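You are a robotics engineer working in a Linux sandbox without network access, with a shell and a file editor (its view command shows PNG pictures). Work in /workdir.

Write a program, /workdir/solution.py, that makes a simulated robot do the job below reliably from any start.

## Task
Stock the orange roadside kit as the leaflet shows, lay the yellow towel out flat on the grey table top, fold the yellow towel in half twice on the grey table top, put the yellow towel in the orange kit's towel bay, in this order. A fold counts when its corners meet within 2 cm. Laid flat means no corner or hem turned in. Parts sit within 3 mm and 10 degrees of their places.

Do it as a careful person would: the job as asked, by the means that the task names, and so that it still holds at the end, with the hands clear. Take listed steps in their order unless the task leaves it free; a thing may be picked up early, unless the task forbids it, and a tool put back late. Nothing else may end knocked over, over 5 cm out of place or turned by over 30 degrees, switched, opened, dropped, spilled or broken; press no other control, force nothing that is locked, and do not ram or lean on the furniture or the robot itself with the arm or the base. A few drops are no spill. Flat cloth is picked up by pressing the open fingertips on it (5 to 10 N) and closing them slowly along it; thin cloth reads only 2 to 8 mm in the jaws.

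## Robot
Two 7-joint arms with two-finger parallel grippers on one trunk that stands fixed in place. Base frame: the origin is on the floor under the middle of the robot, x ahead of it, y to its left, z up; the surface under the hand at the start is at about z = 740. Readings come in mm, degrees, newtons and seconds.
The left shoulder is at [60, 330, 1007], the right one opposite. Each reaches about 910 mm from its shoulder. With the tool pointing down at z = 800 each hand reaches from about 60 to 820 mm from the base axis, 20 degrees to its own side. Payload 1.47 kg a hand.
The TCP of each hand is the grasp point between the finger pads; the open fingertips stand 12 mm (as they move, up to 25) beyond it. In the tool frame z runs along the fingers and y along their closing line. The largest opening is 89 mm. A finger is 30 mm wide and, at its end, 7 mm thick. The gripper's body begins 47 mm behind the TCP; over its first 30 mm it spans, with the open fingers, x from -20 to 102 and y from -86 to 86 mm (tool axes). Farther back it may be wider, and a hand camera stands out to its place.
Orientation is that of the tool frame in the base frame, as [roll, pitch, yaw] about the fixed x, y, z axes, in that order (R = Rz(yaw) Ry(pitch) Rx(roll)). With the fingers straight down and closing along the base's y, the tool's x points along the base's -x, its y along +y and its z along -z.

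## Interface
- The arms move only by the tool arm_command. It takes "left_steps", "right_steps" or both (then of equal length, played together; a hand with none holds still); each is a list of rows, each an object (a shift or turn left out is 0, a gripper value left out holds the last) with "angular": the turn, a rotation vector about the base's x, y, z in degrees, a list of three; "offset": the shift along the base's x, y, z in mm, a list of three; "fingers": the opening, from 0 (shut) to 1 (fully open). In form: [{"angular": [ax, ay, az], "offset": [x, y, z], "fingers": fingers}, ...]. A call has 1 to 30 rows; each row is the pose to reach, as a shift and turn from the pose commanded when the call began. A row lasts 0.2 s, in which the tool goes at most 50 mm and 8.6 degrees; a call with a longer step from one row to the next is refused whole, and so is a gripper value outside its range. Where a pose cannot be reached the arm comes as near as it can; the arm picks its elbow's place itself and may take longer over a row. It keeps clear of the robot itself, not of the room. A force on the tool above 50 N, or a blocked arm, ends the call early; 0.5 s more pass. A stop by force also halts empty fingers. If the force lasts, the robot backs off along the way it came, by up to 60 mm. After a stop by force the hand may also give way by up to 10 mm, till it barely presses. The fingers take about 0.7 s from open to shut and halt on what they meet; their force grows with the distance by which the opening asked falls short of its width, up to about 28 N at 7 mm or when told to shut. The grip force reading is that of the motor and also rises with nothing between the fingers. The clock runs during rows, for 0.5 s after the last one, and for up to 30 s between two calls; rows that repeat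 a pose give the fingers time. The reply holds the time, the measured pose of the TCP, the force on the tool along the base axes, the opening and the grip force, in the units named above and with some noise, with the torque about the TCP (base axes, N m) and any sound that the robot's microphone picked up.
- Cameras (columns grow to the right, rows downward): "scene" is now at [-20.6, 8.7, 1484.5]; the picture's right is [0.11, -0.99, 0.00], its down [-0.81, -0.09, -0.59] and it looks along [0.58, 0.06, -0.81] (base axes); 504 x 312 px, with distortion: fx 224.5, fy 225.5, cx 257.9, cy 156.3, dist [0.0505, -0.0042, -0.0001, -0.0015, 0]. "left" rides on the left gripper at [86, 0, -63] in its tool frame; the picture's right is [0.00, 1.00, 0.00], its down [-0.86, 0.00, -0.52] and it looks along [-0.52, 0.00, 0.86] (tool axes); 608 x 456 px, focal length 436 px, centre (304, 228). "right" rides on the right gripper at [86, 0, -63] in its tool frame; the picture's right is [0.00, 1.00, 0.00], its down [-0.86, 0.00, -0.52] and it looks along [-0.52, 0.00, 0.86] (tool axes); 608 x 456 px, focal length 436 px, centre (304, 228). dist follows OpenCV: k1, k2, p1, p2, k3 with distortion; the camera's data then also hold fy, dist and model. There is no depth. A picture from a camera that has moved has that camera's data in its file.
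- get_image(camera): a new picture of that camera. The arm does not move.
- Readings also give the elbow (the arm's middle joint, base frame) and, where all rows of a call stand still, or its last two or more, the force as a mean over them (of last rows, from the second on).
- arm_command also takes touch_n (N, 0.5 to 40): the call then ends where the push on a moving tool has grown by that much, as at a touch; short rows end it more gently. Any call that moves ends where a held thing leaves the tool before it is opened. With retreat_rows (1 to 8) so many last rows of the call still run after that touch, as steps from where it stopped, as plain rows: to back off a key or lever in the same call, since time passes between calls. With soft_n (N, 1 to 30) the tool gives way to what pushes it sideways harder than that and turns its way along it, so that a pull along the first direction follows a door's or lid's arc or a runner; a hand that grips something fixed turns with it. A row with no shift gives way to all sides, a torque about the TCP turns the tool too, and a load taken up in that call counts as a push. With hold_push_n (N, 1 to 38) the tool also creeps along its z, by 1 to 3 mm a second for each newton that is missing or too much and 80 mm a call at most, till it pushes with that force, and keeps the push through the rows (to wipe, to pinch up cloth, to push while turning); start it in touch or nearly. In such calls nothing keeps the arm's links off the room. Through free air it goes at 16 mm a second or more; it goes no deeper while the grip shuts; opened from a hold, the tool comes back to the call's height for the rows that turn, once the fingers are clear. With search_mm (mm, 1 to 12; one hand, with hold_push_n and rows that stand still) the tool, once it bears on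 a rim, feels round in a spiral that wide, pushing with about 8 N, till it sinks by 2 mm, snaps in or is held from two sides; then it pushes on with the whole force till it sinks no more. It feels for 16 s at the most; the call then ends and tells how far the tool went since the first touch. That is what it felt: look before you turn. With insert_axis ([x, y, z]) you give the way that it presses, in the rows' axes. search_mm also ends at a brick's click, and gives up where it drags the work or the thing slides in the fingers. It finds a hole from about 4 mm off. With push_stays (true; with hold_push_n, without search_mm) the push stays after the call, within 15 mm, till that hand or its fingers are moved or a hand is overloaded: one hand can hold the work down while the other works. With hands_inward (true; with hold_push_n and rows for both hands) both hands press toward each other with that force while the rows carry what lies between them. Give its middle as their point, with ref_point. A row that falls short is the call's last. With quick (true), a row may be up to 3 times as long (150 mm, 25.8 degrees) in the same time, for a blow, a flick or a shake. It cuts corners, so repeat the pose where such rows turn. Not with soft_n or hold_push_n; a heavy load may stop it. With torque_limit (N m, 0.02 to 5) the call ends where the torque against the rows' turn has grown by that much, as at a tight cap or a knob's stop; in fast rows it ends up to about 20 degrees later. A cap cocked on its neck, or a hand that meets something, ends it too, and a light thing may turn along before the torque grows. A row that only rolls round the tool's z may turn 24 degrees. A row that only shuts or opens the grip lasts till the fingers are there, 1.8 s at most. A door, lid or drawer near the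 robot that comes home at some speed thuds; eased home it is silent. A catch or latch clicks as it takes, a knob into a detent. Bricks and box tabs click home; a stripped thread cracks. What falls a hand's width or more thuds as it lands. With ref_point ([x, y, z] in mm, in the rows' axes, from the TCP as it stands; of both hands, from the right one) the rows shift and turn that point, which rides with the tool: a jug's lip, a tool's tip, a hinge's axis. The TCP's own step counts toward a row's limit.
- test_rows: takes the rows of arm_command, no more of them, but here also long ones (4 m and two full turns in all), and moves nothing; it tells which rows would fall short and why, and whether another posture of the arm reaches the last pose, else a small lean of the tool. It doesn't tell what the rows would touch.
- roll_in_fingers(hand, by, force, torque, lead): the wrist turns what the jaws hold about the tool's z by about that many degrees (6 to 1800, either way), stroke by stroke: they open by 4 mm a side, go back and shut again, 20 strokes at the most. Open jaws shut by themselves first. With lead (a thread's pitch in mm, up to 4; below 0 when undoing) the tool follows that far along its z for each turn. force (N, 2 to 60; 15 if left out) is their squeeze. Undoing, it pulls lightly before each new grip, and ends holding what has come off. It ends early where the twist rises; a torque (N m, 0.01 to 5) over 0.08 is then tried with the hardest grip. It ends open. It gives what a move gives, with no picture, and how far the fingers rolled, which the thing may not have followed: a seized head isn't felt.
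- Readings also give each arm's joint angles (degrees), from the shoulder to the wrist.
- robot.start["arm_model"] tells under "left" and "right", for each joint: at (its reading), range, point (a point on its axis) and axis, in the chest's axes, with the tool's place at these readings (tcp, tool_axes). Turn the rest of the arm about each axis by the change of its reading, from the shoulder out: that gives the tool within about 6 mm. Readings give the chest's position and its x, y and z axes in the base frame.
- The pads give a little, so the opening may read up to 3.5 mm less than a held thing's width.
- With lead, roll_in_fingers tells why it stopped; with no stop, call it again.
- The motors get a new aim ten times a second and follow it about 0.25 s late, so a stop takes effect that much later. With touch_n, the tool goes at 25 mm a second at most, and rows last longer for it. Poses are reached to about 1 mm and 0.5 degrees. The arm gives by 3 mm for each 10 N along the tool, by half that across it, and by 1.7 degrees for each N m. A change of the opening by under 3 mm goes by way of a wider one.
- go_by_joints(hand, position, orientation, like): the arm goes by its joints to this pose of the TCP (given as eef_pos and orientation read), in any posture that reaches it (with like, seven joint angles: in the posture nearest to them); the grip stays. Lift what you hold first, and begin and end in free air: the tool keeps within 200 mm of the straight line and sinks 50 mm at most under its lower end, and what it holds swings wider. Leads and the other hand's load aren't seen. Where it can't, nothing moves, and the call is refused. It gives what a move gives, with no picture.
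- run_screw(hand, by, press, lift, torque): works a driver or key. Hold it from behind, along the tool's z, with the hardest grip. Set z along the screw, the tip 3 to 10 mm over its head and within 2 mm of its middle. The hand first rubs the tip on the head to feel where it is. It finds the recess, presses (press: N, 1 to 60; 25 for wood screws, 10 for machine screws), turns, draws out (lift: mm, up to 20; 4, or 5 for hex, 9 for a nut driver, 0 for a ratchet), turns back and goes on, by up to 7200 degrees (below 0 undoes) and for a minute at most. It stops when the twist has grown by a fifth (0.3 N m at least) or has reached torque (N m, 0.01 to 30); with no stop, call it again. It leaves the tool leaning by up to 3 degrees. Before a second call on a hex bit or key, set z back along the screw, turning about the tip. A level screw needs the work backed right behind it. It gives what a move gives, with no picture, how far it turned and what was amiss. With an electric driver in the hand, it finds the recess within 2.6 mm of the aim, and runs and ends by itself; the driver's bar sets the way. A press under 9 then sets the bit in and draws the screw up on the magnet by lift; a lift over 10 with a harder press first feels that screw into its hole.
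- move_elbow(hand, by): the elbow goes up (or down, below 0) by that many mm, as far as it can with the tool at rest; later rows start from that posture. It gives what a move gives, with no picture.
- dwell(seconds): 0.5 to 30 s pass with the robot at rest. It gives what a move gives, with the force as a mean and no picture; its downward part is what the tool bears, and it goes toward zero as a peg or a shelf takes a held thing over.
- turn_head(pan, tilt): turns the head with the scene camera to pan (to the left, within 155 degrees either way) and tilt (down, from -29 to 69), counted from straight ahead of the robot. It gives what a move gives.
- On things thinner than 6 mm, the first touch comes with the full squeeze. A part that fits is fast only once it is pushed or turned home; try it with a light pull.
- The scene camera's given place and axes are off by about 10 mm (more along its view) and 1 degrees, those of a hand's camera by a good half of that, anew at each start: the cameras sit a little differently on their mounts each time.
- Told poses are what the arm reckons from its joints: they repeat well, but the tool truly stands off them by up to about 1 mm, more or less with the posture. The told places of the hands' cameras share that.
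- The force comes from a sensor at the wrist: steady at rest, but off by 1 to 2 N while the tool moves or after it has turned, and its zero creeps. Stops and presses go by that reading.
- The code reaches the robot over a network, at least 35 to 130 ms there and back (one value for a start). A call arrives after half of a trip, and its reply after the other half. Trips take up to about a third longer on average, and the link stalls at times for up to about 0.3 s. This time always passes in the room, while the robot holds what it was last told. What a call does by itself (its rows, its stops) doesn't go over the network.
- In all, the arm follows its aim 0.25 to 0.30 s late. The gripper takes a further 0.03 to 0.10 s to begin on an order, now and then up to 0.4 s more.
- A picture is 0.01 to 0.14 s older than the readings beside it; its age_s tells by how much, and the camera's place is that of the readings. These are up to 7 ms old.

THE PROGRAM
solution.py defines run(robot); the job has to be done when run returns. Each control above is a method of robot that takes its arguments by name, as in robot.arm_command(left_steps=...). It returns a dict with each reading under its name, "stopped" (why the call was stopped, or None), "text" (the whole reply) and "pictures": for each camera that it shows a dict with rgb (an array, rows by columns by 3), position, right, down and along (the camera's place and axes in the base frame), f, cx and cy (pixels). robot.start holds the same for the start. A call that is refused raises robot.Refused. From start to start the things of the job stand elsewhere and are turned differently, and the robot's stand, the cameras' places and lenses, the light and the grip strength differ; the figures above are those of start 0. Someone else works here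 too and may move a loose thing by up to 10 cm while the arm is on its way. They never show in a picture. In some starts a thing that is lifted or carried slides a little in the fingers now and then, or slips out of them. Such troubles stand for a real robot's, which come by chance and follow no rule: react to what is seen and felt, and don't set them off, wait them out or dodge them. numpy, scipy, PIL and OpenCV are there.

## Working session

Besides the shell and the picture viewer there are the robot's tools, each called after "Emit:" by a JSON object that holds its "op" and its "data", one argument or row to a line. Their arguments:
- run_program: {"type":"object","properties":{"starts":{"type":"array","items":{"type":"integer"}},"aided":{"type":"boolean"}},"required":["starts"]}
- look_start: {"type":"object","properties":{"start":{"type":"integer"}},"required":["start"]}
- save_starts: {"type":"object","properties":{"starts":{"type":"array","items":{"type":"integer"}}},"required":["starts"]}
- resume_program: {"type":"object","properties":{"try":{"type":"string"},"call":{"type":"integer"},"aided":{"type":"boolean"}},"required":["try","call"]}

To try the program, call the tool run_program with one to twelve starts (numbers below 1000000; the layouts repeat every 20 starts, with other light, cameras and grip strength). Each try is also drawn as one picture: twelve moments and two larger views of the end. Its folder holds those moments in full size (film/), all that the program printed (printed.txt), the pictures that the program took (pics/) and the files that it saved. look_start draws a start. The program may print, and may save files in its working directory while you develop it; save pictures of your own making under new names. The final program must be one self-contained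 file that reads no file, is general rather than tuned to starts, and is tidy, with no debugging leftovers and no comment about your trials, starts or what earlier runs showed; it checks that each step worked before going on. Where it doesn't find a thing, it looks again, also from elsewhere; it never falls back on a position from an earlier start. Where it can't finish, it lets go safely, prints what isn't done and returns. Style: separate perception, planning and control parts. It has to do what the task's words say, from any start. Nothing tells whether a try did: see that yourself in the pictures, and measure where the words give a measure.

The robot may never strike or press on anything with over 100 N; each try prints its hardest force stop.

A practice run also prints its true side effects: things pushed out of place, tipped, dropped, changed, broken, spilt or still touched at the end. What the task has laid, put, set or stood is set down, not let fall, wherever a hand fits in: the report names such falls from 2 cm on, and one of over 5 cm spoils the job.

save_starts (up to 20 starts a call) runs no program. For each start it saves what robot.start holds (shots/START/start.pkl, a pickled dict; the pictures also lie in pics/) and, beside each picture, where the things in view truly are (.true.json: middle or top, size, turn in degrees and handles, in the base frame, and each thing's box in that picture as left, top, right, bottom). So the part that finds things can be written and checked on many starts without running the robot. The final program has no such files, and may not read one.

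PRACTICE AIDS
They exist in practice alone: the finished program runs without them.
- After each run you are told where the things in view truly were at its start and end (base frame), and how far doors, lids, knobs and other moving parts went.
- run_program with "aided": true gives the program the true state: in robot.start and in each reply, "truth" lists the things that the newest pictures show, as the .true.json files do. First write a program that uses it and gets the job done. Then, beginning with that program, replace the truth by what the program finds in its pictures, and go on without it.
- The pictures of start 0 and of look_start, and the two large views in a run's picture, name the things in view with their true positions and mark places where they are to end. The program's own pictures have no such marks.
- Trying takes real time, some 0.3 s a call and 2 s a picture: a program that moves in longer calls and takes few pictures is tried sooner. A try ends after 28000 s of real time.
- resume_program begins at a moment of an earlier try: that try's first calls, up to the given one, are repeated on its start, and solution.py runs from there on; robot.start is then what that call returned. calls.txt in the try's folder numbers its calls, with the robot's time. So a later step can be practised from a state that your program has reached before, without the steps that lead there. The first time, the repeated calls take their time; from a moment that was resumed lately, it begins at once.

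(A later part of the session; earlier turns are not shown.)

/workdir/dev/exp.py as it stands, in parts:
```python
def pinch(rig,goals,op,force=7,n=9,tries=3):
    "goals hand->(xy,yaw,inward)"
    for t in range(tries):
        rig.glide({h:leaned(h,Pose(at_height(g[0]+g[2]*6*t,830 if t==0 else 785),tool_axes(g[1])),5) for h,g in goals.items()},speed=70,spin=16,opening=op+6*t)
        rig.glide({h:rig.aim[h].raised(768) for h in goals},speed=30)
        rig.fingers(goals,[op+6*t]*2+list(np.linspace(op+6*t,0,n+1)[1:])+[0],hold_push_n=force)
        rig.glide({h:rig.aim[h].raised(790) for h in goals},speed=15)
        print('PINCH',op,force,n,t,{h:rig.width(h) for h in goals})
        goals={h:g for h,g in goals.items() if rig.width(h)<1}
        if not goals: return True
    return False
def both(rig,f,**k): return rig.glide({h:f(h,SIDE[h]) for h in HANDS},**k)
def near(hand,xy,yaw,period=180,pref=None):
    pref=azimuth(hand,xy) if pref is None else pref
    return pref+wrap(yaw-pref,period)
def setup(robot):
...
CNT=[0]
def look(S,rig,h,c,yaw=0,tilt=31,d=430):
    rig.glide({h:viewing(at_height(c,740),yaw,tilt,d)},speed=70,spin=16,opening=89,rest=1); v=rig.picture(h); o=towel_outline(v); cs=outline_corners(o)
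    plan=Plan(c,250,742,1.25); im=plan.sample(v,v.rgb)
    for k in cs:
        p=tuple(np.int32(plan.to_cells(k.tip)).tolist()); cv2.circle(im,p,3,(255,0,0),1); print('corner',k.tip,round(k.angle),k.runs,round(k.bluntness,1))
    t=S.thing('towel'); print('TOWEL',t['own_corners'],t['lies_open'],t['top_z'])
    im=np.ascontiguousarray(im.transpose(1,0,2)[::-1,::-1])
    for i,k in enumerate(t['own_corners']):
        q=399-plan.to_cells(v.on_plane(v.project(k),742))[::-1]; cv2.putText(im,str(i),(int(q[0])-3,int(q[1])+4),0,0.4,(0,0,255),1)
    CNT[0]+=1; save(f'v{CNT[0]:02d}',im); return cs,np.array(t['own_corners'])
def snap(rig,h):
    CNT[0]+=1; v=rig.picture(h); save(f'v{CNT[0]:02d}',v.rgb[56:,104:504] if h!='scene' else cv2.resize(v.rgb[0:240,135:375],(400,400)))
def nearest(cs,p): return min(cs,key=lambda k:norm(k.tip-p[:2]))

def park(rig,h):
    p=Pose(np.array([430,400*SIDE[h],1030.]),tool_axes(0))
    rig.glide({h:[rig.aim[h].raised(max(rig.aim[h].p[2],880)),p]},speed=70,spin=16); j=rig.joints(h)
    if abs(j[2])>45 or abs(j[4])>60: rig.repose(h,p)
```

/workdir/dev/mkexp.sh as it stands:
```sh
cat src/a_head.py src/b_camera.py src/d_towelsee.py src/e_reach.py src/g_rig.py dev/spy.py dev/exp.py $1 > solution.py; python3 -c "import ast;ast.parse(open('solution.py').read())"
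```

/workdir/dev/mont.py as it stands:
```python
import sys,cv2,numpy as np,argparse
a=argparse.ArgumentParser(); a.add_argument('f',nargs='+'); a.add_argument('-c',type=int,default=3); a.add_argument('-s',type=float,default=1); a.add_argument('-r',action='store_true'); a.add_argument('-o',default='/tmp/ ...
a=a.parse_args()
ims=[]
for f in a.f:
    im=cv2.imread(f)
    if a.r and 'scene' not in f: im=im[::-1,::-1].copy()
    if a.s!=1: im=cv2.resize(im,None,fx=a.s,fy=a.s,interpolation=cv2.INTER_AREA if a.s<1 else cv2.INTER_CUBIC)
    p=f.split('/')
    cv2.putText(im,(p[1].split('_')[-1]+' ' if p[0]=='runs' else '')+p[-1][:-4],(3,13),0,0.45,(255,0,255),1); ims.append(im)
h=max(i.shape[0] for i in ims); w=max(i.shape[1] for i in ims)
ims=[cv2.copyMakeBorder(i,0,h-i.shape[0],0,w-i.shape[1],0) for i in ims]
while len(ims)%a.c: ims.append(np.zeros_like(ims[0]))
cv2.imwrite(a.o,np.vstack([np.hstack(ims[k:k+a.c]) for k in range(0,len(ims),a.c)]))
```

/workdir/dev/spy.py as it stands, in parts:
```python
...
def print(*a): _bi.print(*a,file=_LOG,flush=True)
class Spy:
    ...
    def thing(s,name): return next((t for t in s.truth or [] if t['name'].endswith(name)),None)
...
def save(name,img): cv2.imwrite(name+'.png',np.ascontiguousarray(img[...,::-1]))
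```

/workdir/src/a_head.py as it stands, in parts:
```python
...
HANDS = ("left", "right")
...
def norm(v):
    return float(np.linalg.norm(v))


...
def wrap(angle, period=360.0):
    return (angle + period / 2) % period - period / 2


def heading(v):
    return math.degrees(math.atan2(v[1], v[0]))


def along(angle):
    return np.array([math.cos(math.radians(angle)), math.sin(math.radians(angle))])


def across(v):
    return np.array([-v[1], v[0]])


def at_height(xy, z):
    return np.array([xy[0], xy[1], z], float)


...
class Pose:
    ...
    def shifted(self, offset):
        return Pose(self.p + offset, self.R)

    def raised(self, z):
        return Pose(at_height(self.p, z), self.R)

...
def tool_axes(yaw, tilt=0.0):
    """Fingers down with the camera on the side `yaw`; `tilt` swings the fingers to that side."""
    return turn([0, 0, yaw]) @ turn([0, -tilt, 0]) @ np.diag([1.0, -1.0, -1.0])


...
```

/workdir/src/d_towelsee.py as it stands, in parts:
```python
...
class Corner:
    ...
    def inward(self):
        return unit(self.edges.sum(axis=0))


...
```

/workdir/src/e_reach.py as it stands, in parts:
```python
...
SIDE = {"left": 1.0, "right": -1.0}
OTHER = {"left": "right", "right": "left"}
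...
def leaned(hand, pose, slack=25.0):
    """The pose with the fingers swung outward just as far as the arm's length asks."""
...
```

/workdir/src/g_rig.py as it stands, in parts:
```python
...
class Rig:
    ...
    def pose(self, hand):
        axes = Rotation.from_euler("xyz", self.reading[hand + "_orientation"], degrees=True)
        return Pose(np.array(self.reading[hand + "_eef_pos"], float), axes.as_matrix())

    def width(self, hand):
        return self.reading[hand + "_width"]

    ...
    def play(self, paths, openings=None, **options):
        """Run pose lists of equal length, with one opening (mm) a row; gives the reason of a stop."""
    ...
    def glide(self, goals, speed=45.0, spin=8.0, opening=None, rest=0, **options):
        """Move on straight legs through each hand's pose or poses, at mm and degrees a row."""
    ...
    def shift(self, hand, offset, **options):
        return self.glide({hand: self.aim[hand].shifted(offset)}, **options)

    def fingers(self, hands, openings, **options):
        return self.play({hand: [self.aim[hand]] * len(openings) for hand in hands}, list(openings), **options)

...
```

```bash
cd /workdir && ls runs/008_start10 && python3 dev/mont.py runs/008_start{10,13,6,9}/v06.png -c 4 && for s in 10 13 6 9; do tail -n 9 runs/008_start$s/log.txt | cut -c1-220; done; cat shots/10/pics/*scene*.true.json | head -c 3500
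```

```text
cal.pkl
calls.txt
film
film.png
log.txt
pics
printed.txt
solution.py
v01.png
v02.png
v03.png
v04.png
v05.png
v06.png
  # 57 arm 117.3 436 r p[429.9,-401.0,1030.0] F[0.0,-0.3,0.0] w45.9 j[29,-24,-33,126,-13,74,1]  
  # 58 arm 119.1 438 l p[412.0,-64.2,1122.4] F[-0.1,-1.0,-0.3] w88.4 j[27,-5,29,104,-26,64,65]  
  # 59 get_image left
corner [531.6 100.4] 79 [300.  66.] 4.5
corner [280.7  71. ] 102 [ 40. 238.] 0.5
corner [ 297.4 -203. ] 102 [38. 30.] 1.6
corner [ 561.  -189.3] 91 [240. 300.] 2.7
TOWEL [[543.0, -191.0, 741.0], [295.0, -206.0, 741.0], [280.0, 72.0, 747.0], [514.0, 101.0, 743.0]] 0.9 752.0
RESUME 59
  # 54 arm 94.3 350 l p[411.6,-65.1,1121.6] F[-0.1,-0.6,-0.4] w88.4 j[23,-5,33,105,-25,63,65]  
  # 55 get_image left
corner [552.3  87.4] 83 [88. 42.] 1.7
corner [316.8  84.7] 106 [ 28. 240.] 1.9
corner [ 296.5 -191.4] 108 [66. 34.] 0.5
corner [ 374.  -221.4] 23 [24. 16.] 30.0
corner [ 559.7 -182.7] 84 [174. 202.] 3.7
TOWEL [[542.0, -183.0, 741.0], [295.0, -194.0, 741.0], [318.0, 86.0, 741.0], [552.0, 89.0, 741.0]] 0.84 761.0
RESUME 55
  # 54 arm 95.8 348 l p[462.9,36.0,1122.4] F[-0.2,0.2,0.1] w88.8 j[23,-14,18,115,-19,56,50]  
  # 55 get_image left
corner [603.8 164.8] 133 [30. 28.] 1.1
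corner [577.2 197.8] 129 [ 34. 218.] 1.2
corner [363.6 178. ] 109 [ 36. 242.] 1.8
corner [341.3 -96.2] 96 [34. 34.] 1.4
corner [622.3 -85.1] 90 [252. 264.] 1.0
TOWEL [[622.0, -89.0, 741.0], [339.0, -97.0, 743.0], [365.0, 182.0, 741.0], [575.0, 179.0, 741.0]] 0.89 760.0
RESUME 55
  # 59 get_image left
corner [633.3 244.4] 91 [140.  38.] 2.2
corner [408.5 227.8] 84 [234.  42.] 0.4
corner [382.4   3. ] 136 [100.  84.] 3.1
corner [444.7 -58.6] 132 [84. 34.] 2.2
corner [478.3 -80.3] 4 [18. 16.] 189.4
corner [676.6 -37.9] 98 [194. 102.] 1.7
TOWEL [[675.0, -40.0, 741.0], [432.0, -6.0, 742.0], [433.0, 223.0, 741.0], [618.0, 242.0, 741.0]] 0.87 763.0
RESUME 59
{"time_s": 0.0, "things": [{"name": "green grease pot", "centre": [312.0, -256.0, 764.0], "size": [44.0, 44.0, 37.0], "yaw": -8.0, "tilt": 19, "foot_top_z": [738.0, 789.0], "box": [303, 174, 314, 188]}, {"name": "red tape roll", "centre": [522.0, -519.0, 749.0], "size": [46.0, 46.0, 19.0], "yaw": 96.0, "tilt": 0, "foot_top_z": [740.0, 759.0], "box": [344, 136, 355, 145]}, {"name": "spare wheel bearing", "centre": [620.0, -326.0, 756.0], "size": [39.0, 39.0, 20.0], "yaw": -131.0, "tilt": 20, "foot_top_z": [737.0, 775.0], "box": [303, 124, 311, 131]}, {"name": "yellow paste bottle", "centre": [604.0, -496.0, 774.0], "size": [24.0, 24.0, 68.0], "yaw": 63.0, "tilt": 0, "foot_top_z": [740.0, 808.0], "box": [337, 119, 345, 132]}, {"name": "gold wheel nut", "centre": [419.0, -475.0, 755.0], "size": [22.0, 21.0, 31.0], "yaw": -121.0, "tilt": 0, "foot_top_z": [740.0, 771.0], "box": [346, 155, 352, 161]}, {"name": "gold wheel nut", "centre": [431.0, -364.0, 764.0], "size": [22.0, 21.0, 31.0], "yaw": -80.0, "tilt": 0, "foot_top_z": [749.0, 780.0], "box": [323, 153, 328, 159]}, {"name": "gold wheel nut", "centre": [641.0, -217.0, 755.0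], "size": [22.0, 21.0, 31.0], "yaw": -47.0, "tilt": 0, "foot_top_z": [740.0, 771.0], "box": [284, 124, 287, 129]}, {"name": "blue penlight", "centre": [371.0, -519.0, 778.0], "size": [23.0, 23.0, 76.0], "yaw": 18.0, "tilt": 0, "foot_top_z": [740.0, 816.0], "box": [359, 156, 373, 170]}, {"name": "yellow towel", "centre": [486.0, -63.0, 754.0], "corners": [[373.0, -73.0, 741.0], [466.0, -190.0, 748.0], [605.0, -84.0, 741.0], [496.0, 47.0, 760.0]], "top_z": 795.0, "own_corners": [[509.0, 43.0, 741.0], [605.0, -84.0, 741.0], [531.0, -170.0, 741.0], [427.0, -82.0, 741.0]], "lies_open": 0.38, "box": [235, 134, 287, 174]}, {"name": "grey table top", "top": [620.0, -55.0, 740.0], "size": [1240.0, 700.0], "yaw": -90.0}, {"name": "orange kit's towel bay", "top": [407.0, 255.0, 744.0], "size": [204.0, 196.0], "yaw": -90.0}, {"name": "spares board", "centre": [460.0, -355.0, 744.0], "size": [170.0, 300.0, 9.0], "yaw": -90.0, "tilt": 0, "foot_top_z": [740.0, 749.0], "box": [296, 129, 350, 184]}, {"name": "orange kit tray", "centre": [472.0, 255.0, 750.0], "size": [216.0, 336.0, 20.0], "yaw": -90.0, "tilt": 0, "foot_top_z": [740.0, 760.0], "box": [156, 129, 215, 197]}, {"name": "roadside kit leaflet", "centre": [781.0, -172.0, 873.0], "size": [420.0, 193.0, 265.0], "yaw": -89.0, "tilt": 0, "foot_top_z": [740.0, 1005.0], "box": [230, 56, 320, 125]}]}
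```

View /tmp/m.png

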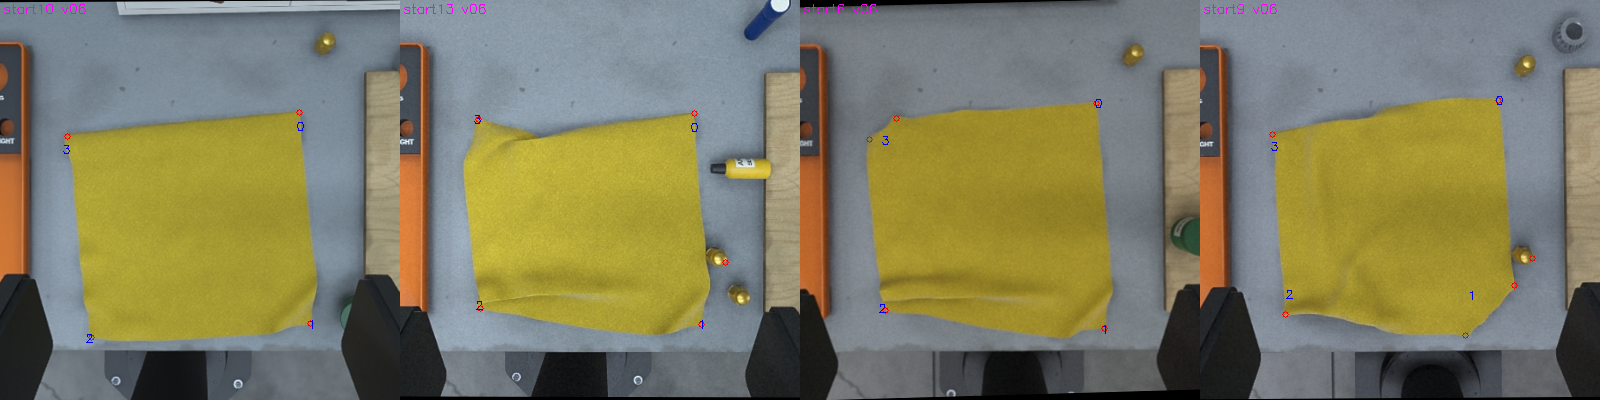

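```bash
cd /workdir && grep -v corner runs/008_start10/log.txt | sed -n 18,75p | cut -c1-200
```

```text
  # 17 arm 25.5 45 r p[411.3,-65.1,1072.3] F[1.4,-1.6,-2.3] w88.8 j[22,-26,19,133,-15,49,50]  
  # 18 get_image right
TOWEL [[509.0, 43.0, 741.0], [605.0, -84.0, 741.0], [531.0, -170.0, 741.0], [427.0, -82.0, 741.0]] 0.38 795.0
  # 19 arm 27.3 49 r p[575.8,-67.7,831.8] F[0.5,-0.2,-1.6] w45.5 j[24,29,2,100,-1,50,-34]  
  # 20 arm 28.5 51 r p[574.6,-67.6,767.9] F[0.0,-0.2,-2.7] w45.5 j[24,35,2,101,-2,42,-33]  
  # 21 arm 36.5 84 r p[577.0,-66.3,766.6] F[-1.5,-0.9,7.4] w3.7 j[24,36,2,101,-2,42,-33] hold_push_n=7  
  # 22 arm 38.0 91 r p[574.0,-67.9,782.9] F[-0.3,-0.7,-2.9] w2.2 j[24,33,3,102,-2,44,-33]  
PINCH 46 7 9 0 {'right': 2.2}
  # 23 arm 41.6 106 r p[431.8,44.5,1170.1] F[0.0,-0.3,-3.2] w2.2 j[41,16,5,62,-1,101,46]  
  # 24 arm 46.0 126 r p[432.0,-295.4,850.2] F[-0.1,-0.7,-3.1] w2.2 j[20,-7,-14,146,-3,41,8]  
  # 25 arm 48.8 136 l p[469.7,5.6,1070.4] F[-6.0,-0.3,-0.1] w88.8 j[27,15,21,82,-18,91,119]  
  # 26 get_image left
TOWEL [[489.0, -135.0, 741.0], [431.0, -301.0, 813.0], [368.0, -197.0, 741.0], [437.0, -32.0, 741.0]] 0.49 838.0
  # 27 arm 50.5 143 l p[467.7,-49.2,829.7] F[-5.8,0.2,-0.2] w45.5 j[24,27,20,105,-12,49,119]  
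  # 28 arm 52.5 150 l p[468.3,-51.0,768.4] F[-5.8,0.2,0.0] w45.5 j[26,34,18,106,-15,41,120]  
  # 29 arm 56.9 168 l p[468.6,-52.7,766.3] F[-6.6,-0.4,6.2] w0.0 j[26,34,17,106,-15,40,120] hold_push_n=7  
  # 30 arm 57.9 173 l p[467.8,-50.9,784.7] F[-6.2,0.3,-0.2] w0.0 j[26,32,18,106,-14,43,120]  
PINCH 46 7 9 0 {'left': 0.0}
  # 31 arm 58.7 176 l p[467.0,-50.6,780.6] F[-6.3,-0.1,0.0] w52.2 j[26,32,18,106,-14,43,120]  
  # 32 arm 59.5 179 l p[467.1,-51.4,764.1] F[-5.8,0.1,2.5] w52.2 j[27,34,17,106,-14,41,120]  
  # 33 arm 67.7 215 l p[467.2,-52.1,766.6] F[-6.9,0.6,6.8] w3.3 j[27,34,17,106,-14,41,120] hold_push_n=7  
  # 34 arm 68.7 220 l p[466.4,-50.6,785.9] F[-6.4,0.3,-0.3] w3.0 j[26,31,18,106,-13,43,119]  
PINCH 46 7 9 1 {'left': 3.0}
  # 35 arm 71.3 234 l p[331.4,66.8,1015.6] F[-6.8,-0.1,-0.2] w3.3 j[18,-21,22,128,7,71,37] r p[332.3,-194.4,1020.9] F[0.3,-0.4,-3.1] w2.2 j[29,-34,-2,139,-1,75,27]  
  # 36 arm 74.3 248 l p[332.0,105.5,1015.7] F[0.3,-1.5,-0.1] w3.3 j[17,-25,18,132,7,72,32] r p[332.5,-234.4,1020.2] F[-0.6,1.9,-0.3] w2.2 j[26,-38,-5,141,-3,76,23] touch_n=2 stopped in row 12 (left ha
  # 37 arm 77.9 266 l p[546.6,101.9,771.4] F[-0.1,-1.2,0.6] w3.3 j[12,29,12,112,-10,39,32] r p[547.6,-231.6,775.7] F[-0.5,1.3,0.3] w2.2 j[21,22,-9,122,6,35,7]  
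  # 38 arm 79.1 272 l p[546.5,103.0,770.6] F[0.3,0.1,0.3] w44.8 j[12,29,12,112,-10,38,32]  
  # 39 arm 80.6 278 l p[547.0,132.8,921.2] F[0.3,0.1,0.1] w44.8 j[8,13,14,108,-4,58,25]  
  # 40 arm 82.4 285 l p[469.5,4.7,1070.6] F[1.4,-0.4,0.2] w88.8 j[29,14,18,82,-17,90,118]  
  # 41 get_image left
TOWEL [[441.0, -74.0, 741.0], [546.0, -242.0, 741.0], [356.0, -58.0, 741.0], [523.0, 106.0, 745.0]] 0.55 775.0
  # 42 arm 84.1 293 l p[392.0,-61.7,830.3] F[2.2,0.1,0.3] w45.9 j[31,19,18,117,-8,44,140]  
  # 43 arm 85.3 297 l p[391.6,-61.5,767.6] F[1.8,0.0,0.0] w45.9 j[33,26,16,118,-12,36,142]  
  # 44 arm 88.7 312 l p[393.0,-63.4,766.3] F[1.0,0.3,8.5] w0.0 j[34,27,15,118,-12,35,143] hold_push_n=7  
  # 45 arm 89.7 317 l p[391.6,-60.9,785.9] F[1.7,0.1,-0.1] w0.0 j[33,24,16,118,-11,38,142]  
PINCH 46 7 9 0 {'left': 0.0}
  # 46 arm 91.1 322 l p[397.2,-60.9,780.4] F[1.8,0.2,0.1] w51.4 j[33,26,16,117,-10,38,141]  
  # 47 arm 91.9 325 l p[398.2,-61.7,764.5] F[1.3,0.6,3.4] w51.4 j[33,28,15,117,-11,36,142]  
  # 48 arm 101.5 365 l p[399.4,-62.7,766.5] F[2.5,-0.6,7.6] w5.2 j[33,27,15,116,-11,36,141] hold_push_n=7  
  # 49 arm 103.0 372 l p[397.5,-61.1,785.4] F[3.8,-1.4,-0.1] w2.2 j[33,25,16,117,-10,39,140]  
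PINCH 46 7 9 1 {'left': 2.2}
  # 50 arm 106.3 391 l p[565.1,42.0,1045.8] F[0.4,0.4,-0.2] w2.2 j[17,22,16,75,-6,83,78] r p[567.0,-170.4,1049.9] F[-0.2,-0.1,0.0] w2.2 j[28,10,-11,90,2,79,61]  
  # 51 arm 107.8 397 l p[565.3,47.9,1045.1] F[0.2,-1.4,-0.1] w2.2 j[17,21,15,76,-6,82,78] r p[566.9,-177.0,1050.6] F[-0.5,1.4,0.1] w2.2 j[27,10,-12,90,2,79,60] touch_n=2 stopped in row 4 (left hand): 
  # 52 get_image scene
SPAN 224.9729317051276 [[588.0, -217.0, 786.0], [561.0, -180.0, 1013.0], [542.0, 45.0, 1008.0], [553.0, 62.0, 784.0]]
  # 53 arm 111.7 419 l p[320.0,45.0,770.1] F[0.7,-1.2,4.3] w2.2 j[25,7,21,146,-7,25,97] r p[321.9,-175.3,772.1] F[-0.1,0.4,0.4] w2.2 j[33,-5,-2,162,-1,22,76]  
  # 54 get_image left
  # 55 arm 114.3 430 l p[320.1,44.1,771.0] F[0.2,-0.2,0.0] w45.1 j[25,7,21,147,-7,25,98] r p[322.2,-175.4,772.3] F[0.2,-0.1,0.4] w45.9 j[33,-5,-2,162,-1,22,76]  
  # 56 arm 115.5 434 l p[319.6,46.1,847.6] F[0.0,-0.2,-0.1] w45.1 j[24,-5,23,144,3,40,90] r p[321.8,-175.2,852.7] F[0.1,-0.1,-0.4] w45.9 j[32,-22,-1,159,-1,42,76]  
  # 57 arm 117.3 436 r p[429.9,-401.0,1030.0] F[0.0,-0.3,0.0] w45.9 j[29,-24,-33,126,-13,74,1]  
  # 58 arm 119.1 438 l p[412.0,-64.2,1122.4] F[-0.1,-1.0,-0.3] w88.4 j[27,-5,29,104,-26,64,65]  
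  # 59 get_image left
TOWEL [[543.0, -191.0, 741.0], [295.0, -206.0, 741.0], [280.0, 72.0, 747.0], [514.0, 101.0, 743.0]] 0.9 752.0
RESUME 59
```

```bash
cd /workdir && python3 - <<'E'
import json,glob,numpy as np
for s in range(20):
    T=json.load(open(glob.glob(f'shots/{s}/pics/*scene*.true.json')[0]))['things']
    tb=next(t for t in T if 'table' in t['name'])['top']; tw=next(t for t in T if t['name']=='yellow towel'); lf=next(t for t in T if 'leaflet' in t['name']); bo=next(t for t in T if 'board' in t['name'])
    P=[(t['name'].split()[-1],int(t['centre'][0]-tb[0]),int(t['centre'][1]-tb[1])) for t in T if 'size' in t and 'centre' in t and t['size'][0]<50]
    u=np.array([np.cos(np.radians(lf['yaw'])),np.sin(np.radians(lf['yaw']))]); n=np.array([-u[1],u[0]]); n*=np.sign(n[0]); c=np.array(lf['centre'][:2])-tb[:2]
    e=[c-n*96.5+u*210*k for k in(-1,1)]
    print(s,tb[:2],tw['lies_open'],'tw',np.int32(np.array(tw['centre'][:2])-tb[:2]),'bo',np.int32(np.array(bo['centre'][:2])-tb[:2]),bo['yaw'],'leaf',np.int32(e).tolist(),[p for p in P if p[2]>-200 and p[1]<30])
E
```

```text
0 [670.0, 95.0] 0.35 tw [-191   25] bo [-141 -342] -89.0 leaf [[39, 206], [39, -214]] [('nut', -38, -183), ('nut', -100, -193)]Traceback (most recent call last):
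  File "<stdin>", line 4, in <module>
StopIteration
```

```bash
cd /workdir && cat > dev/truth.py <<'E'
import json,glob,numpy as np
def things(s):
    T=[]
    for f in sorted(glob.glob(f'/workdir/shots/{s%20}/pics/*.true.json'),reverse=True):
        for t in json.load(open(f))['things']:
            if not any(u['name']==t['name'] and u.get('centre')==t.get('centre') for u in T): T.append(t)
    return T
E
python3 - <<'E'
import sys; sys.path.insert(0,'/workdir/dev')
from truth import *
for s in range(20):
    T=things(s)
    g=lambda n:next((t for t in T if t['name'].endswith(n)),None)
    tb=g('table top')['top']; tw=g('yellow towel'); lf=g('leaflet'); bo=g('board')
    P=[(t['name'].split()[-1],int(t['centre'][0]-tb[0]),int(t['centre'][1]-tb[1])) for t in T if 'size' in t and 'centre' in t and t['size'][0]<50]
    u=np.array([np.cos(np.radians(lf['yaw'])),np.sin(np.radians(lf['yaw']))]); n=np.array([-u[1],u[0]]); n*=np.sign(n[0]); c=np.array(lf['centre'][:2])-tb[:2]
    e=[c-n*96.5+u*210*k for k in(-1,1)]
    print(s,np.int32(tb[:2]),tw['lies_open'],'tw',np.int32(np.array(tw['centre'][:2])-tb[:2]),'bo',bo and (np.int32(np.array(bo['centre'][:2])-tb[:2]).tolist(),bo['yaw']),'leaf',np.int32(e).tolist(),[p for p in P if p[2]>-200 and p[1]<30])
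E
```

```text
0 [670  95] 0.35 tw [-191   25] bo ([-141, -342], -89.0) leaf [[39, 206], [39, -214]] [('nut', -38, -183), ('nut', -100, -193)]Traceback (most recent call last):
  File "<stdin>", line 8, in <module>
TypeError: 'NoneType' object is not subscriptable
```

```bash
cd /workdir && python3 - <<'E'
import sys; sys.path.insert(0,'/workdir/dev')
from truth import *
for s in range(20):
    T=things(s)
    g=lambda n:next((t for t in T if t['name'].endswith(n)),None)
    tb=np.array(g('tray')['centre'])-[-148,310,0]; tw=g('yellow towel'); lf=g('leaflet'); bo=g('board')
    P=[(t['name'].split()[-1],int(t['centre'][0]-tb[0]),int(t['centre'][1]-tb[1])) for t in T if 'size' in t and 'centre' in t and t['size'][0]<50]
    u=np.array([np.cos(np.radians(lf['yaw'])),np.sin(np.radians(lf['yaw']))]); n=np.array([-u[1],u[0]]); n*=np.sign(n[0]); c=np.array(lf['centre'][:2])-tb[:2]
    e=[c-n*96.5+u*210*k for k in(-1,1)]
    print(s,np.int32(tb[:2]),tw['lies_open'],'tw',np.int32(np.array(tw['centre'][:2])-tb[:2]),'bo',bo and (np.int32(np.array(bo['centre'][:2])-tb[:2]).tolist(),bo['yaw']),'leaf',np.int32(e).tolist(),[p for p in P if p[2]>-200 and p[1]<30])
E
```

```text
0 [670  95] 0.35 tw [-191   25] bo ([-141, -342], -89.0) leaf [[39, 206], [39, -214]] [('nut', -38, -183), ('nut', -100, -193)]Traceback (most recent call last):
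  File "<stdin>", line 8, in <module>
TypeError: 'NoneType' object is not subscriptable
```

```bash
cd /workdir && python3 - <<'E'
import sys; sys.path.insert(0,'/workdir/dev')
from truth import *
for s in range(20):
    T=things(s)
    g=lambda n:next((t for t in T if t['name'].endswith(n)),None)
    if not (g('tray') and g('leaflet') and g('yellow towel')): print(s,[t['name'].split()[-1] for t in T]); continue
    tb=np.array(g('tray')['centre'])-[-148,310,0]; tw=g('yellow towel'); lf=g('leaflet'); bo=g('board')
    P=[(t['name'].split()[-1],int(t['centre'][0]-tb[0]),int(t['centre'][1]-tb[1])) for t in T if 'size' in t and 'centre' in t and t['size'][0]<50]
    u=np.array([np.cos(np.radians(lf['yaw'])),np.sin(np.radians(lf['yaw']))]); n=np.array([-u[1],u[0]]); n*=np.sign(n[0]); c=np.array(lf['centre'][:2])-tb[:2]
    e=[c-n*96.5+u*210*k for k in(-1,1)]
    print(s,np.int32(tb[:2]),tw['lies_open'],'tw',np.int32(np.array(tw['centre'][:2])-tb[:2]),'bo',bo and (np.int32(np.array(bo['centre'][:2])-tb[:2]).tolist(),bo['yaw']),'leaf',np.int32(e).tolist(),[p for p in P if p[2]>-200 and p[1]<30])
E
```

```text
0 [670  95] 0.35 tw [-191   25] bo ([-141, -342], -89.0) leaf [[39, 206], [39, -214]] [('nut', -38, -183), ('nut', -100, -193)]
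1 ['pot', 'roll', 'bearing', 'bottle', 'nut', 'nut', 'nut', 'penlight', 'towel', 'top', 'bay', 'tray', 'board']
2 ['pot', 'roll', 'bearing', 'bottle', 'nut', 'nut', 'nut', 'penlight', 'towel', 'top', 'bay', 'board', 'tray']
3 ['pot', 'roll', 'bearing', 'bottle', 'nut', 'nut', 'nut', 'penlight', 'towel', 'top', 'bay', 'board', 'tray']
4 [620  95] 0.35 tw [-90  -2] bo ([-142, -291], -92.0) leaf [[79, 195], [71, -224]] [('nut', -168, -151)]
5 [570 145] 0.38 tw [-211   24] bo ([-160, -300], -90.0) leaf [[93, 127], [144, -289]] [('bearing', -306, -90), ('penlight', -221, -162)]
6 [670  45] 0.37 tw [-202  -42] bo None leaf [[70, 258], [78, -161]] [('nut', 5, -175)]
7 [570  45] 0.36 tw [-143   23] bo ([-160, -300], -90.0) leaf [[149, 177], [5, -217]] [('bearing', -300, -82), ('nut', -160, -170)]
8 [620  95] 0.36 tw [-79  11] bo ([-160, -300], -90.0) leaf [[136, 280], [34, -127]] [('bearing', -299, -85), ('nut', 10, -170)]
9 ['pot', 'roll', 'bearing', 'bottle', 'nut', 'nut', 'nut', 'penlight', 'towel', 'top', 'bay', 'tray']
10 [620 -55] 0.38 tw [-134   -8] bo ([-160, -300], -90.0) leaf [[60, 91], [68, -328]] [('nut', 21, -162)]
11 ['pot', 'roll', 'bearing', 'bottle', 'nut', 'nut', 'nut', 'penlight', 'towel', 'top', 'bay', 'board', 'tray']
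12 [620  -5] 0.34 tw [-146   62] bo ([-168, -298], -91.0) leaf [[58, 279], [124, -135]] [('bearing', -299, -126), ('nut', -53, -164)]
13 ['pot', 'roll', 'bearing', 'bottle', 'nut', 'nut', 'nut', 'penlight', 'towel', 'top', 'bay', 'board', 'tray']
14 [620  95] 0.37 tw [-172  -14] bo ([-160, -300], -90.0) leaf [[38, 123], [60, -295]] [('bearing', -296, -77), ('bottle', -18, -159)]
15 [570 -55] 0.37 tw [-134   -1] bo ([-173, -264], -97.0) leaf [[106, 261], [84, -157]] [('penlight', -138, -192)]
16 [620  95] 0.39 tw [-162   14] bo ([-160, -300], -90.0) leaf [[87, 310], [109, -108]] [('bearing', -295, -139), ('nut', -234, -176)]
17 ['pot', 'roll', 'bearing', 'bottle', 'nut', 'nut', 'nut', 'penlight', 'towel', 'top', 'bay', 'board', 'tray']
18 [570  95] 0.37 tw [-114   28] bo ([-160, -300], -90.0) leaf [[83, 271], [75, -148]] [('pot', -162, -197), ('roll', -299, -118), ('nut', -41, -152)]
19 [670  45] 0.38 tw [-197   18] bo ([-147, -299], -90.0) leaf [[33, 170], [47, -249]] [('pot', -283, -99), ('bottle', -84, -176), ('nut', -252, -170), ('penlight', -313, -161)]
```

```bash
cd /workdir && python3 - <<'E'
import re
s=open('dev/exp.py').read()
i=s.index('def pinch'); j=s.index('def both')
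s=s[:i]+'''def pinch(rig,goals,op,force=7,n=6,tries=3,z=764,lift=790):
    "goals hand->(xy,yaw,inward)"
    for t in range(tries):
        rig.glide({h:leaned(h,Pose(at_height(g[0]+g[2]*4*t,830 if t==0 else 785),tool_axes(g[1])),5) for h,g in goals.items()},speed=70,spin=16,opening=op+6*t)
        rig.glide({h:rig.aim[h].raised(z) for h in goals},speed=30)
        rig.fingers(goals,[op+6*t]*3+list(np.linspace(op+6*t,0,n+1)[1:]),hold_push_n=force)
        rig.glide({h:rig.aim[h].raised(lift) for h in goals},speed=15)
        print('PINCH',op,force,n,t,{h:rig.width(h) for h in goals})
        goals={h:g for h,g in goals.items() if rig.width(h)<1}
        if not goals: return True
    return False
'''+s[j:]
s=s.replace("CNT[0]+=1; save(f'v{CNT[0]:02d}',im); return","LAST['o']=o; CNT[0]+=1; save(f'v{CNT[0]:02d}',im); print('VIEW',CNT[0],'call',S.n); return")
s=s.replace("; print('corner',k.tip,round(k.angle),k.runs,round(k.bluntness,1))","")
s+='''
LAST={}
def box():
    "centre, u (about +x), v (about +y), lengths"
    (cx,cy),(a,b),ang=cv2.minAreaRect(np.float32(LAST['o'])); u=along(wrap(ang,90)); v=across(u); o=LAST['o']
    print('BOX',round(cx),round(cy),round(heading(u),1),round(np.ptp(o@u)),round(np.ptp(o@v)),'area',round(cv2.contourArea(np.float32(o))**.5,1))
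    return np.array([cx,cy]),u,v,np.ptp(o@u),np.ptp(o@v)
def tell(S,rig,h,tag=''):
    snap(rig,h); t=S.thing('towel'); print('AT',tag,CNT[0],t and (np.int32(t['own_corners']).tolist(),t['lies_open'],t['top_z']))
def unfold(S,rig,W):
    op,ins=46,34
    park(rig,'left')
    cs,T=look(S,rig,'right',W,0)
    k=nearest(cs,T[1]); p=k.tip+k.inward*ins
    A='right' if k.inward[1]>0 else 'left'; B=OTHER[A]; g=SIDE[A]
    pinch(rig,{A:(p,heading(k.inward)+90*g,k.inward)},op)
    R=tool_axes(0)
    rig.glide({A:[rig.aim[A].raised(950),leaned(A,Pose(at_height(W+[-20,-130*g],1170),R))]},speed=40,rest=2)
    rig.glide({A:[leaned(A,Pose(at_height(W+[-20,-70*g],1095),R)),leaned(A,Pose(at_height(W+[-20,0],1080),R)),Pose(at_height(W+[-20,230*g],850),R)]},speed=25)
    cs,T=look(S,rig,B,W+[0,-20*g],-70*g,15)
    k=nearest(cs,T[3]); j=int(np.argmax(k.edges[:,0])); e=k.edges[j]; n=across(e)*np.sign(across(e)@k.inward)
    p=k.tip+e*52+n*15
    pinch(rig,{B:(p,near(B,p,heading(e)+90,pref=0),n*0.3)},op)
    both(rig,lambda h,s:Pose(at_height(W+[-120,130*s],1020),R),speed=30)
    both(rig,lambda h,s:rig.aim[h].shifted([0,60*s,0]),speed=4,touch_n=2)
    both(rig,lambda h,s:[rig.aim[h].shifted([0,-s*3,-30]),rig.aim[h].shifted([215,-s*3,-245])],speed=25)
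    rig.fingers([B],[45]); rig.shift(B,[0,-30*g,150])
    cs,T=look(S,rig,B,W+[0,-20*g],-70*g,15)
    k=max(cs,key=lambda k:k.runs.min()-3*abs(k.angle-90)); p=k.tip+k.inward*ins
    pinch(rig,{B:(p,heading(k.inward)-90*g,k.inward)},op)
    both(rig,lambda h,s:[rig.aim[h].raised(850),leaned(h,Pose(at_height(W+[150,103*s],1060),tool_axes(45*s)))],speed=30)
    both(rig,lambda h,s:rig.aim[h].shifted([0,45*s,0]),speed=3,touch_n=2)
    print('SPAN',norm(rig.pose('left').p-rig.pose('right').p))
'''
open('dev/exp.py','w').write(s)
E
cat > dev/e4.py <<'E'
def run(robot):
    S,rig,W=setup(robot); front=W[0]-182
    unfold(S,rig,W); tell(S,rig,'scene','hang')
    Y={h:rig.aim[h].p[1]-2*SIDE[h] for h in HANDS}
    P=lambda h,x,z:leaned(h,Pose(np.array([x,Y[h],z]),tool_axes(45*SIDE[h])))
    both(rig,lambda h,s:[P(h,W[0]+150,1020),P(h,W[0]+120,995),P(h,W[0]+70,975),P(h,W[0]-120,785)],speed=25)
    rig.fingers(HANDS,[50]); both(rig,lambda h,s:rig.aim[h].shifted([0,0,80]))
    park(rig,'right'); look(S,rig,'left',W,0,31,480); c,u,v,a,b=box()
    # second lay
    yaw=heading(u)
    rig.glide({'left':Pose(at_height(c+u*100+v*150,950),tool_axes(60))},speed=70,spin=16)
    pinch(rig,{h:(c+u*(a/2-30)+v*s*(b/2-20),yaw+90*s,-u) for h,s in SIDE.items()},46)
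    P=lambda h,x,z:Pose(np.array([x,W[1]-15+SIDE[h]*(b/2-20),z]),tool_axes(90*SIDE[h]))
    both(rig,lambda h,s:[P(h,c[0]-60,1030),P(h,front-15,1030),P(h,front-15,990)],speed=30); tell(S,rig,'scene','hang2')
    both(rig,lambda h,s:[P(h,front+50,985),P(h,front+270,785),P(h,front+280,766)],speed=25)
    rig.play({h:[rig.aim[h].shifted([max(k,0)*4,0,0]) for k in range(-1,8)] for h in HANDS},[0,0,12,22,32,42,50,56,56],hold_push_n=4)
    both(rig,lambda h,s:rig.aim[h].shifted([0,0,80]))
    park(rig,'right'); look(S,rig,'left',W,0,31,480); c,u,v,a,b=box()
    # fold 1
    yaw=heading(u)
    rig.glide({'left':Pose(at_height(c+u*100+v*150,950),tool_axes(60))},speed=70,spin=16)
    pinch(rig,{h:(c+u*(a/2-30)+v*s*(b/2-20),yaw+90*s,-u) for h,s in SIDE.items()},46,lift=780); tell(S,rig,'left','pinched')
    P=lambda h,x,z:Pose(at_height(c+u*x+v*SIDE[h]*(b/2-20),z),tool_axes(yaw+90*SIDE[h]))
    r=a/2-53; d=20
    both(rig,lambda h,s:[P(h,d,765+r),P(h,d-r+10,780)],speed=15); tell(S,rig,'left','over')
    rig.fingers(HANDS,[30,60,85]); tell(S,rig,'left','open')
    both(rig,lambda h,s:rig.aim[h].shifted([0,0,80]))
    park(rig,'right'); look(S,rig,'left',W,0,31,480); c,u,v,a,b=box()
    # fold 2
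    yaw=heading(u); park(rig,'left')
    pinch(rig,{'right':(c-v*(b/2-32),yaw,v)},50,force=9,lift=780); tell(S,rig,'right','pinched2')
    P=lambda y,z:Pose(at_height(c+v*y,z),tool_axes(yaw)); r=b/2-57; d=-15
    rig.glide({'right':[P(d,765+r)]},speed=15); tell(S,rig,'right','top2')
    rig.glide({'right':[P(d+r-10,785)]},speed=15)
    rig.fingers(['right'],[30,60,85]); rig.shift('right',[0,0,80])
    look(S,rig,'right',W,0,31,430); box()
E
sh dev/mkexp.sh dev/e4.py
```

```text
(no output)
```

Emit:
{"op": "run_program", "data": {
  "starts": [10,6,0,1],
  "aided": true
}}

```text
start 10: the program ran to its end; ended at 190 s after 99 calls; force stops 0; side effects: none; picture: runs/009_start10/film.png
truly, at the start (base frame, mm): green grease pot middle [312.0, -256.0, 764.0], turned -8.0 degrees; red tape roll middle [522.0, -519.0, 749.0], turned 96.0 degrees; spare wheel bearing middle [620.0, -326.0, 756.0], turned -131.0 degrees; yellow paste bottle middle [604.0, -496.0, 774.0], turned 63.0 degrees; gold wheel nut middle [419.0, -475.0, 755.0], turned -121.0 degrees; gold wheel nut middle [431.0, -364.0, 764.0], turned -80.0 degrees; gold wheel nut middle [641.0, -217.0, 755.0], turned -47.0 degrees; blue penlight middle [371.0, -519.0, 778.0], turned 18.0 degrees; yellow towel middle [486.0, -63.0, 754.0], its own corners [[509.0, 43.0, 741.0], [605.0, -84.0, 741.0], [531.0, -170.0, 741.0], [427.0, -82.0, 741.0]], 38% lying open; grey table top top [620.0, -55.0, 740.0], turned -90.0 degrees; orange kit's towel bay top [407.0, 255.0, 744.0], turned -90.0 degrees; spares board middle [460.0, -355.0, 744.0], turned -90.0 degrees; orange kit tray middle [472.0, 255.0, 750.0], turned -90.0 degrees; roadside kit leaflet middle [781.0, -172.0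, 873.0], turned -89.0 degrees
truly, at the end (base frame, mm): green grease pot middle [312.0, -256.0, 764.0], turned -7.0 degrees; red tape roll middle [522.0, -519.0, 749.0], turned 96.0 degrees; spare wheel bearing middle [620.0, -326.0, 756.0], turned -131.0 degrees; yellow paste bottle middle [604.0, -496.0, 774.0], turned 63.0 degrees; gold wheel nut middle [419.0, -475.0, 755.0], turned -121.0 degrees; gold wheel nut middle [431.0, -364.0, 764.0], turned -80.0 degrees; gold wheel nut middle [641.0, -217.0, 755.0], turned -47.0 degrees; blue penlight middle [371.0, -519.0, 778.0], turned 18.0 degrees; yellow towel middle [397.0, -31.0, 749.0], its own corners [[393.0, 40.0, 769.0], [330.0, -123.0, 755.0], [320.0, 56.0, 741.0], [401.0, 67.0, 746.0]], 33% lying open; grey table top top [620.0, -55.0, 740.0], turned -90.0 degrees; orange kit's towel bay top [407.0, 255.0, 744.0], turned -90.0 degrees; orange kit tray middle [472.0, 255.0, 750.0], turned -90.0 degrees; spares board middle [460.0, -355.0, 744.0], turned -90.0 degrees

start 6: the program ran to its end; ended at 188 s after 94 calls; force stops 0; side effects: none; picture: runs/009_start6/film.png
truly, at the start (base frame, mm): green grease pot middle [456.0, -196.0, 767.0], turned 120.0 degrees; red tape roll middle [792.0, -237.0, 749.0], turned 77.0 degrees; spare wheel bearing middle [727.0, -320.0, 750.0], turned -34.0 degrees; yellow paste bottle middle [445.0, -412.0, 774.0], turned 178.0 degrees; gold wheel nut middle [516.0, -391.0, 755.0], turned 69.0 degrees; gold wheel nut middle [371.0, -321.0, 764.0], turned -61.0 degrees; gold wheel nut middle [675.0, -130.0, 755.0], turned 51.0 degrees; blue penlight middle [690.0, -398.0, 778.0], turned 30.0 degrees; yellow towel middle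 [468.0, 3.0, 755.0], its own corners [[546.0, 80.0, 741.0], [539.0, -78.0, 741.0], [451.0, -109.0, 741.0], [393.0, 37.0, 742.0]], 37% lying open; grey table top top [670.0, 45.0, 740.0], turned -90.0 degrees; orange kit's towel bay top [457.0, 355.0, 744.0], turned -90.0 degrees; orange kit tray middle [522.0, 355.0, 750.0], turned -90.0 degrees; roadside kit leaflet middle [841.0, 95.0, 873.0], turned -89.0 degrees
truly, at the end (base frame, mm): green grease pot middle [456.0, -196.0, 767.0], turned 120.0 degrees; red tape roll middle [792.0, -237.0, 749.0], turned 77.0 degrees; spare wheel bearing middle [727.0, -320.0, 750.0], turned -34.0 degrees; yellow paste bottle middle [445.0, -412.0, 774.0], turned 178.0 degrees; gold wheel nut middle [516.0, -391.0, 755.0], turned 69.0 degrees; gold wheel nut middle [371.0, -321.0, 764.0], turned -61.0 degrees; gold wheel nut middle [675.0, -130.0, 755.0], turned 51.0 degrees; blue penlight middle [690.0, -398.0, 778.0], turned 30.0 degrees; yellow towel middle [442.0, 61.0, 748.0], its own corners [[463.0, 83.0, 758.0], [346.0, -56.0, 744.0], [388.0, 174.0, 741.0], [445.0, 139.0, 747.0]], 37% lying open; grey table top top [670.0, 45.0, 740.0], turned -90.0 degrees; orange kit's towel bay top [457.0, 355.0, 744.0], turned -90.0 degrees; orange kit tray middle [522.0, 355.0, 750.0], turned -90.0 degrees; spares board middle [510.0, -255.0, 744.0], turned -90.0 degrees

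start 0: the program ran to its end; ended at 196 s after 94 calls; force stops 0; side effects: none; picture: runs/009_start0/film.png
truly, at the start (base frame, mm): green grease pot middle [673.0, -283.0, 767.0], turned 30.0 degrees; red tape roll middle [464.0, -199.0, 758.0], turned 11.0 degrees; spare wheel bearing middle [334.0, -290.0, 750.0], turned -174.0 degrees; yellow paste bottle middle [550.0, -302.0, 783.0], turned -95.0 degrees; gold wheel nut middle [775.0, -177.0, 755.0], turned 112.0 degrees; gold wheel nut middle [632.0, -88.0, 755.0], turned 89.0 degrees; gold wheel nut middle [570.0, -98.0, 755.0], turned -173.0 degrees; blue penlight middle [369.0, -116.0, 778.0], turned -95.0 degrees; yellow towel middle [479.0, 120.0, 756.0], its own corners [[511.0, 234.0, 741.0], [587.0, 104.0, 741.0], [525.0, 56.0, 760.0], [407.0, 116.0, 743.0]], 35% lying open; grey table top top [670.0, 95.0, 740.0], turned -90.0 degrees; orange kit's towel bay top [457.0, 405.0, 744.0], turned -90.0 degrees; spares board middle [529.0, -247.0, 744.0], turned -89.0 degrees; orange kit tray middle [522.0, 405.0, 750.0], turned -90.0 degrees; roadside kit leaflet middle [806.0, 91.0, 873.0], turned -90.0 degrees
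truly, at the end (base frame, mm): green grease pot middle [673.0, -283.0, 767.0], turned 30.0 degrees; red tape roll middle [464.0, -199.0, 758.0], turned 11.0 degrees; spare wheel bearing middle [334.0, -290.0, 750.0], turned -174.0 degrees; yellow paste bottle middle [550.0, -302.0, 783.0], turned -95.0 degrees; gold wheel nut middle [775.0, -177.0, 755.0], turned 112.0 degrees; gold wheel nut middle [632.0, -88.0, 755.0], turned 89.0 degrees; gold wheel nut middle [570.0, -98.0, 755.0], turned -173.0 degrees; blue penlight middle [369.0, -116.0, 778.0], turned -95.0 degrees; yellow towel middle [439.0, 111.0, 751.0], its own corners [[431.0, 138.0, 776.0], [473.0, 22.0, 741.0], [389.0, 205.0, 741.0], [429.0, 192.0, 744.0]], 27% lying open; grey table top top [670.0, 95.0, 740.0], turned -90.0 degrees; orange kit's towel bay top [457.0, 405.0, 744.0], turned -90.0 degrees; orange kit tray middle [522.0, 405.0, 750.0], turned -90.0 degrees; roadside kit leaflet middle [806.0, 91.0, 873.0], turned -90.0 degrees

start 1: the program ran to its end; ended at 225 s after 110 calls; force stops 0; side effects: none; picture: runs/009_start1/film.png
truly, at the start (base frame, mm): green grease pot middle [578.0, -351.0, 767.0], turned -106.0 degrees; red tape roll middle [473.0, -478.0, 749.0], turned -105.0 degrees; spare wheel bearing middle [736.0, -181.0, 750.0], turned 29.0 degrees; yellow paste bottle middle [526.0, -158.0, 774.0], turned -83.0 degrees; gold wheel nut middle [679.0, -165.0, 755.0], turned -118.0 degrees; gold wheel nut middle [602.0, -467.0, 755.0], turned 33.0 degrees; gold wheel nut middle [432.0, -64.0, 755.0], turned -69.0 degrees; blue penlight middle [409.0, -297.0, 787.0], turned 34.0 degrees; yellow towel middle [516.0, 7.0, 756.0], its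 own corners [[595.0, 84.0, 741.0], [591.0, -76.0, 741.0], [500.0, -109.0, 741.0], [454.0, 24.0, 741.0]], 36% lying open; grey table top top [720.0, -5.0, 740.0], turned -90.0 degrees; orange kit's towel bay top [507.0, 305.0, 744.0], turned -90.0 degrees; orange kit tray middle [572.0, 305.0, 750.0], turned -90.0 degrees; spares board middle [529.0, -314.0, 744.0], turned -89.0 degrees
truly, at the end (base frame, mm): green grease pot middle [578.0, -351.0, 767.0], turned -106.0 degrees; red tape roll middle [473.0, -478.0, 749.0], turned -105.0 degrees; spare wheel bearing middle [769.0, -187.0, 750.0], turned 25.0 degrees; yellow paste bottle middle [526.0, -158.0, 774.0], turned -83.0 degrees; gold wheel nut middle [736.0, -175.0, 750.0], turned -95.0 degrees; gold wheel nut middle [602.0, -467.0, 755.0], turned 33.0 degrees; gold wheel nut middle [421.0, -64.0, 755.0], turned -73.0 degrees; blue penlight middle [409.0, -297.0, 787.0], turned 34.0 degrees; yellow towel middle [506.0, 101.0, 749.0], its own corners [[465.0, 160.0, 755.0], [508.0, 0.0, 745.0], [445.0, 196.0, 741.0], [534.0, 134.0, 759.0]], 34% lying open; grey table top top [720.0, -5.0, 740.0], turned -90.0 degrees; orange kit's towel bay top [507.0, 305.0, 744.0], turned -90.0 degrees; orange kit tray middle [572.0, 305.0, 750.0], turned -90.0 degrees; spares board middle [529.0, -314.0, 744.0], turned -89.0 degrees
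```

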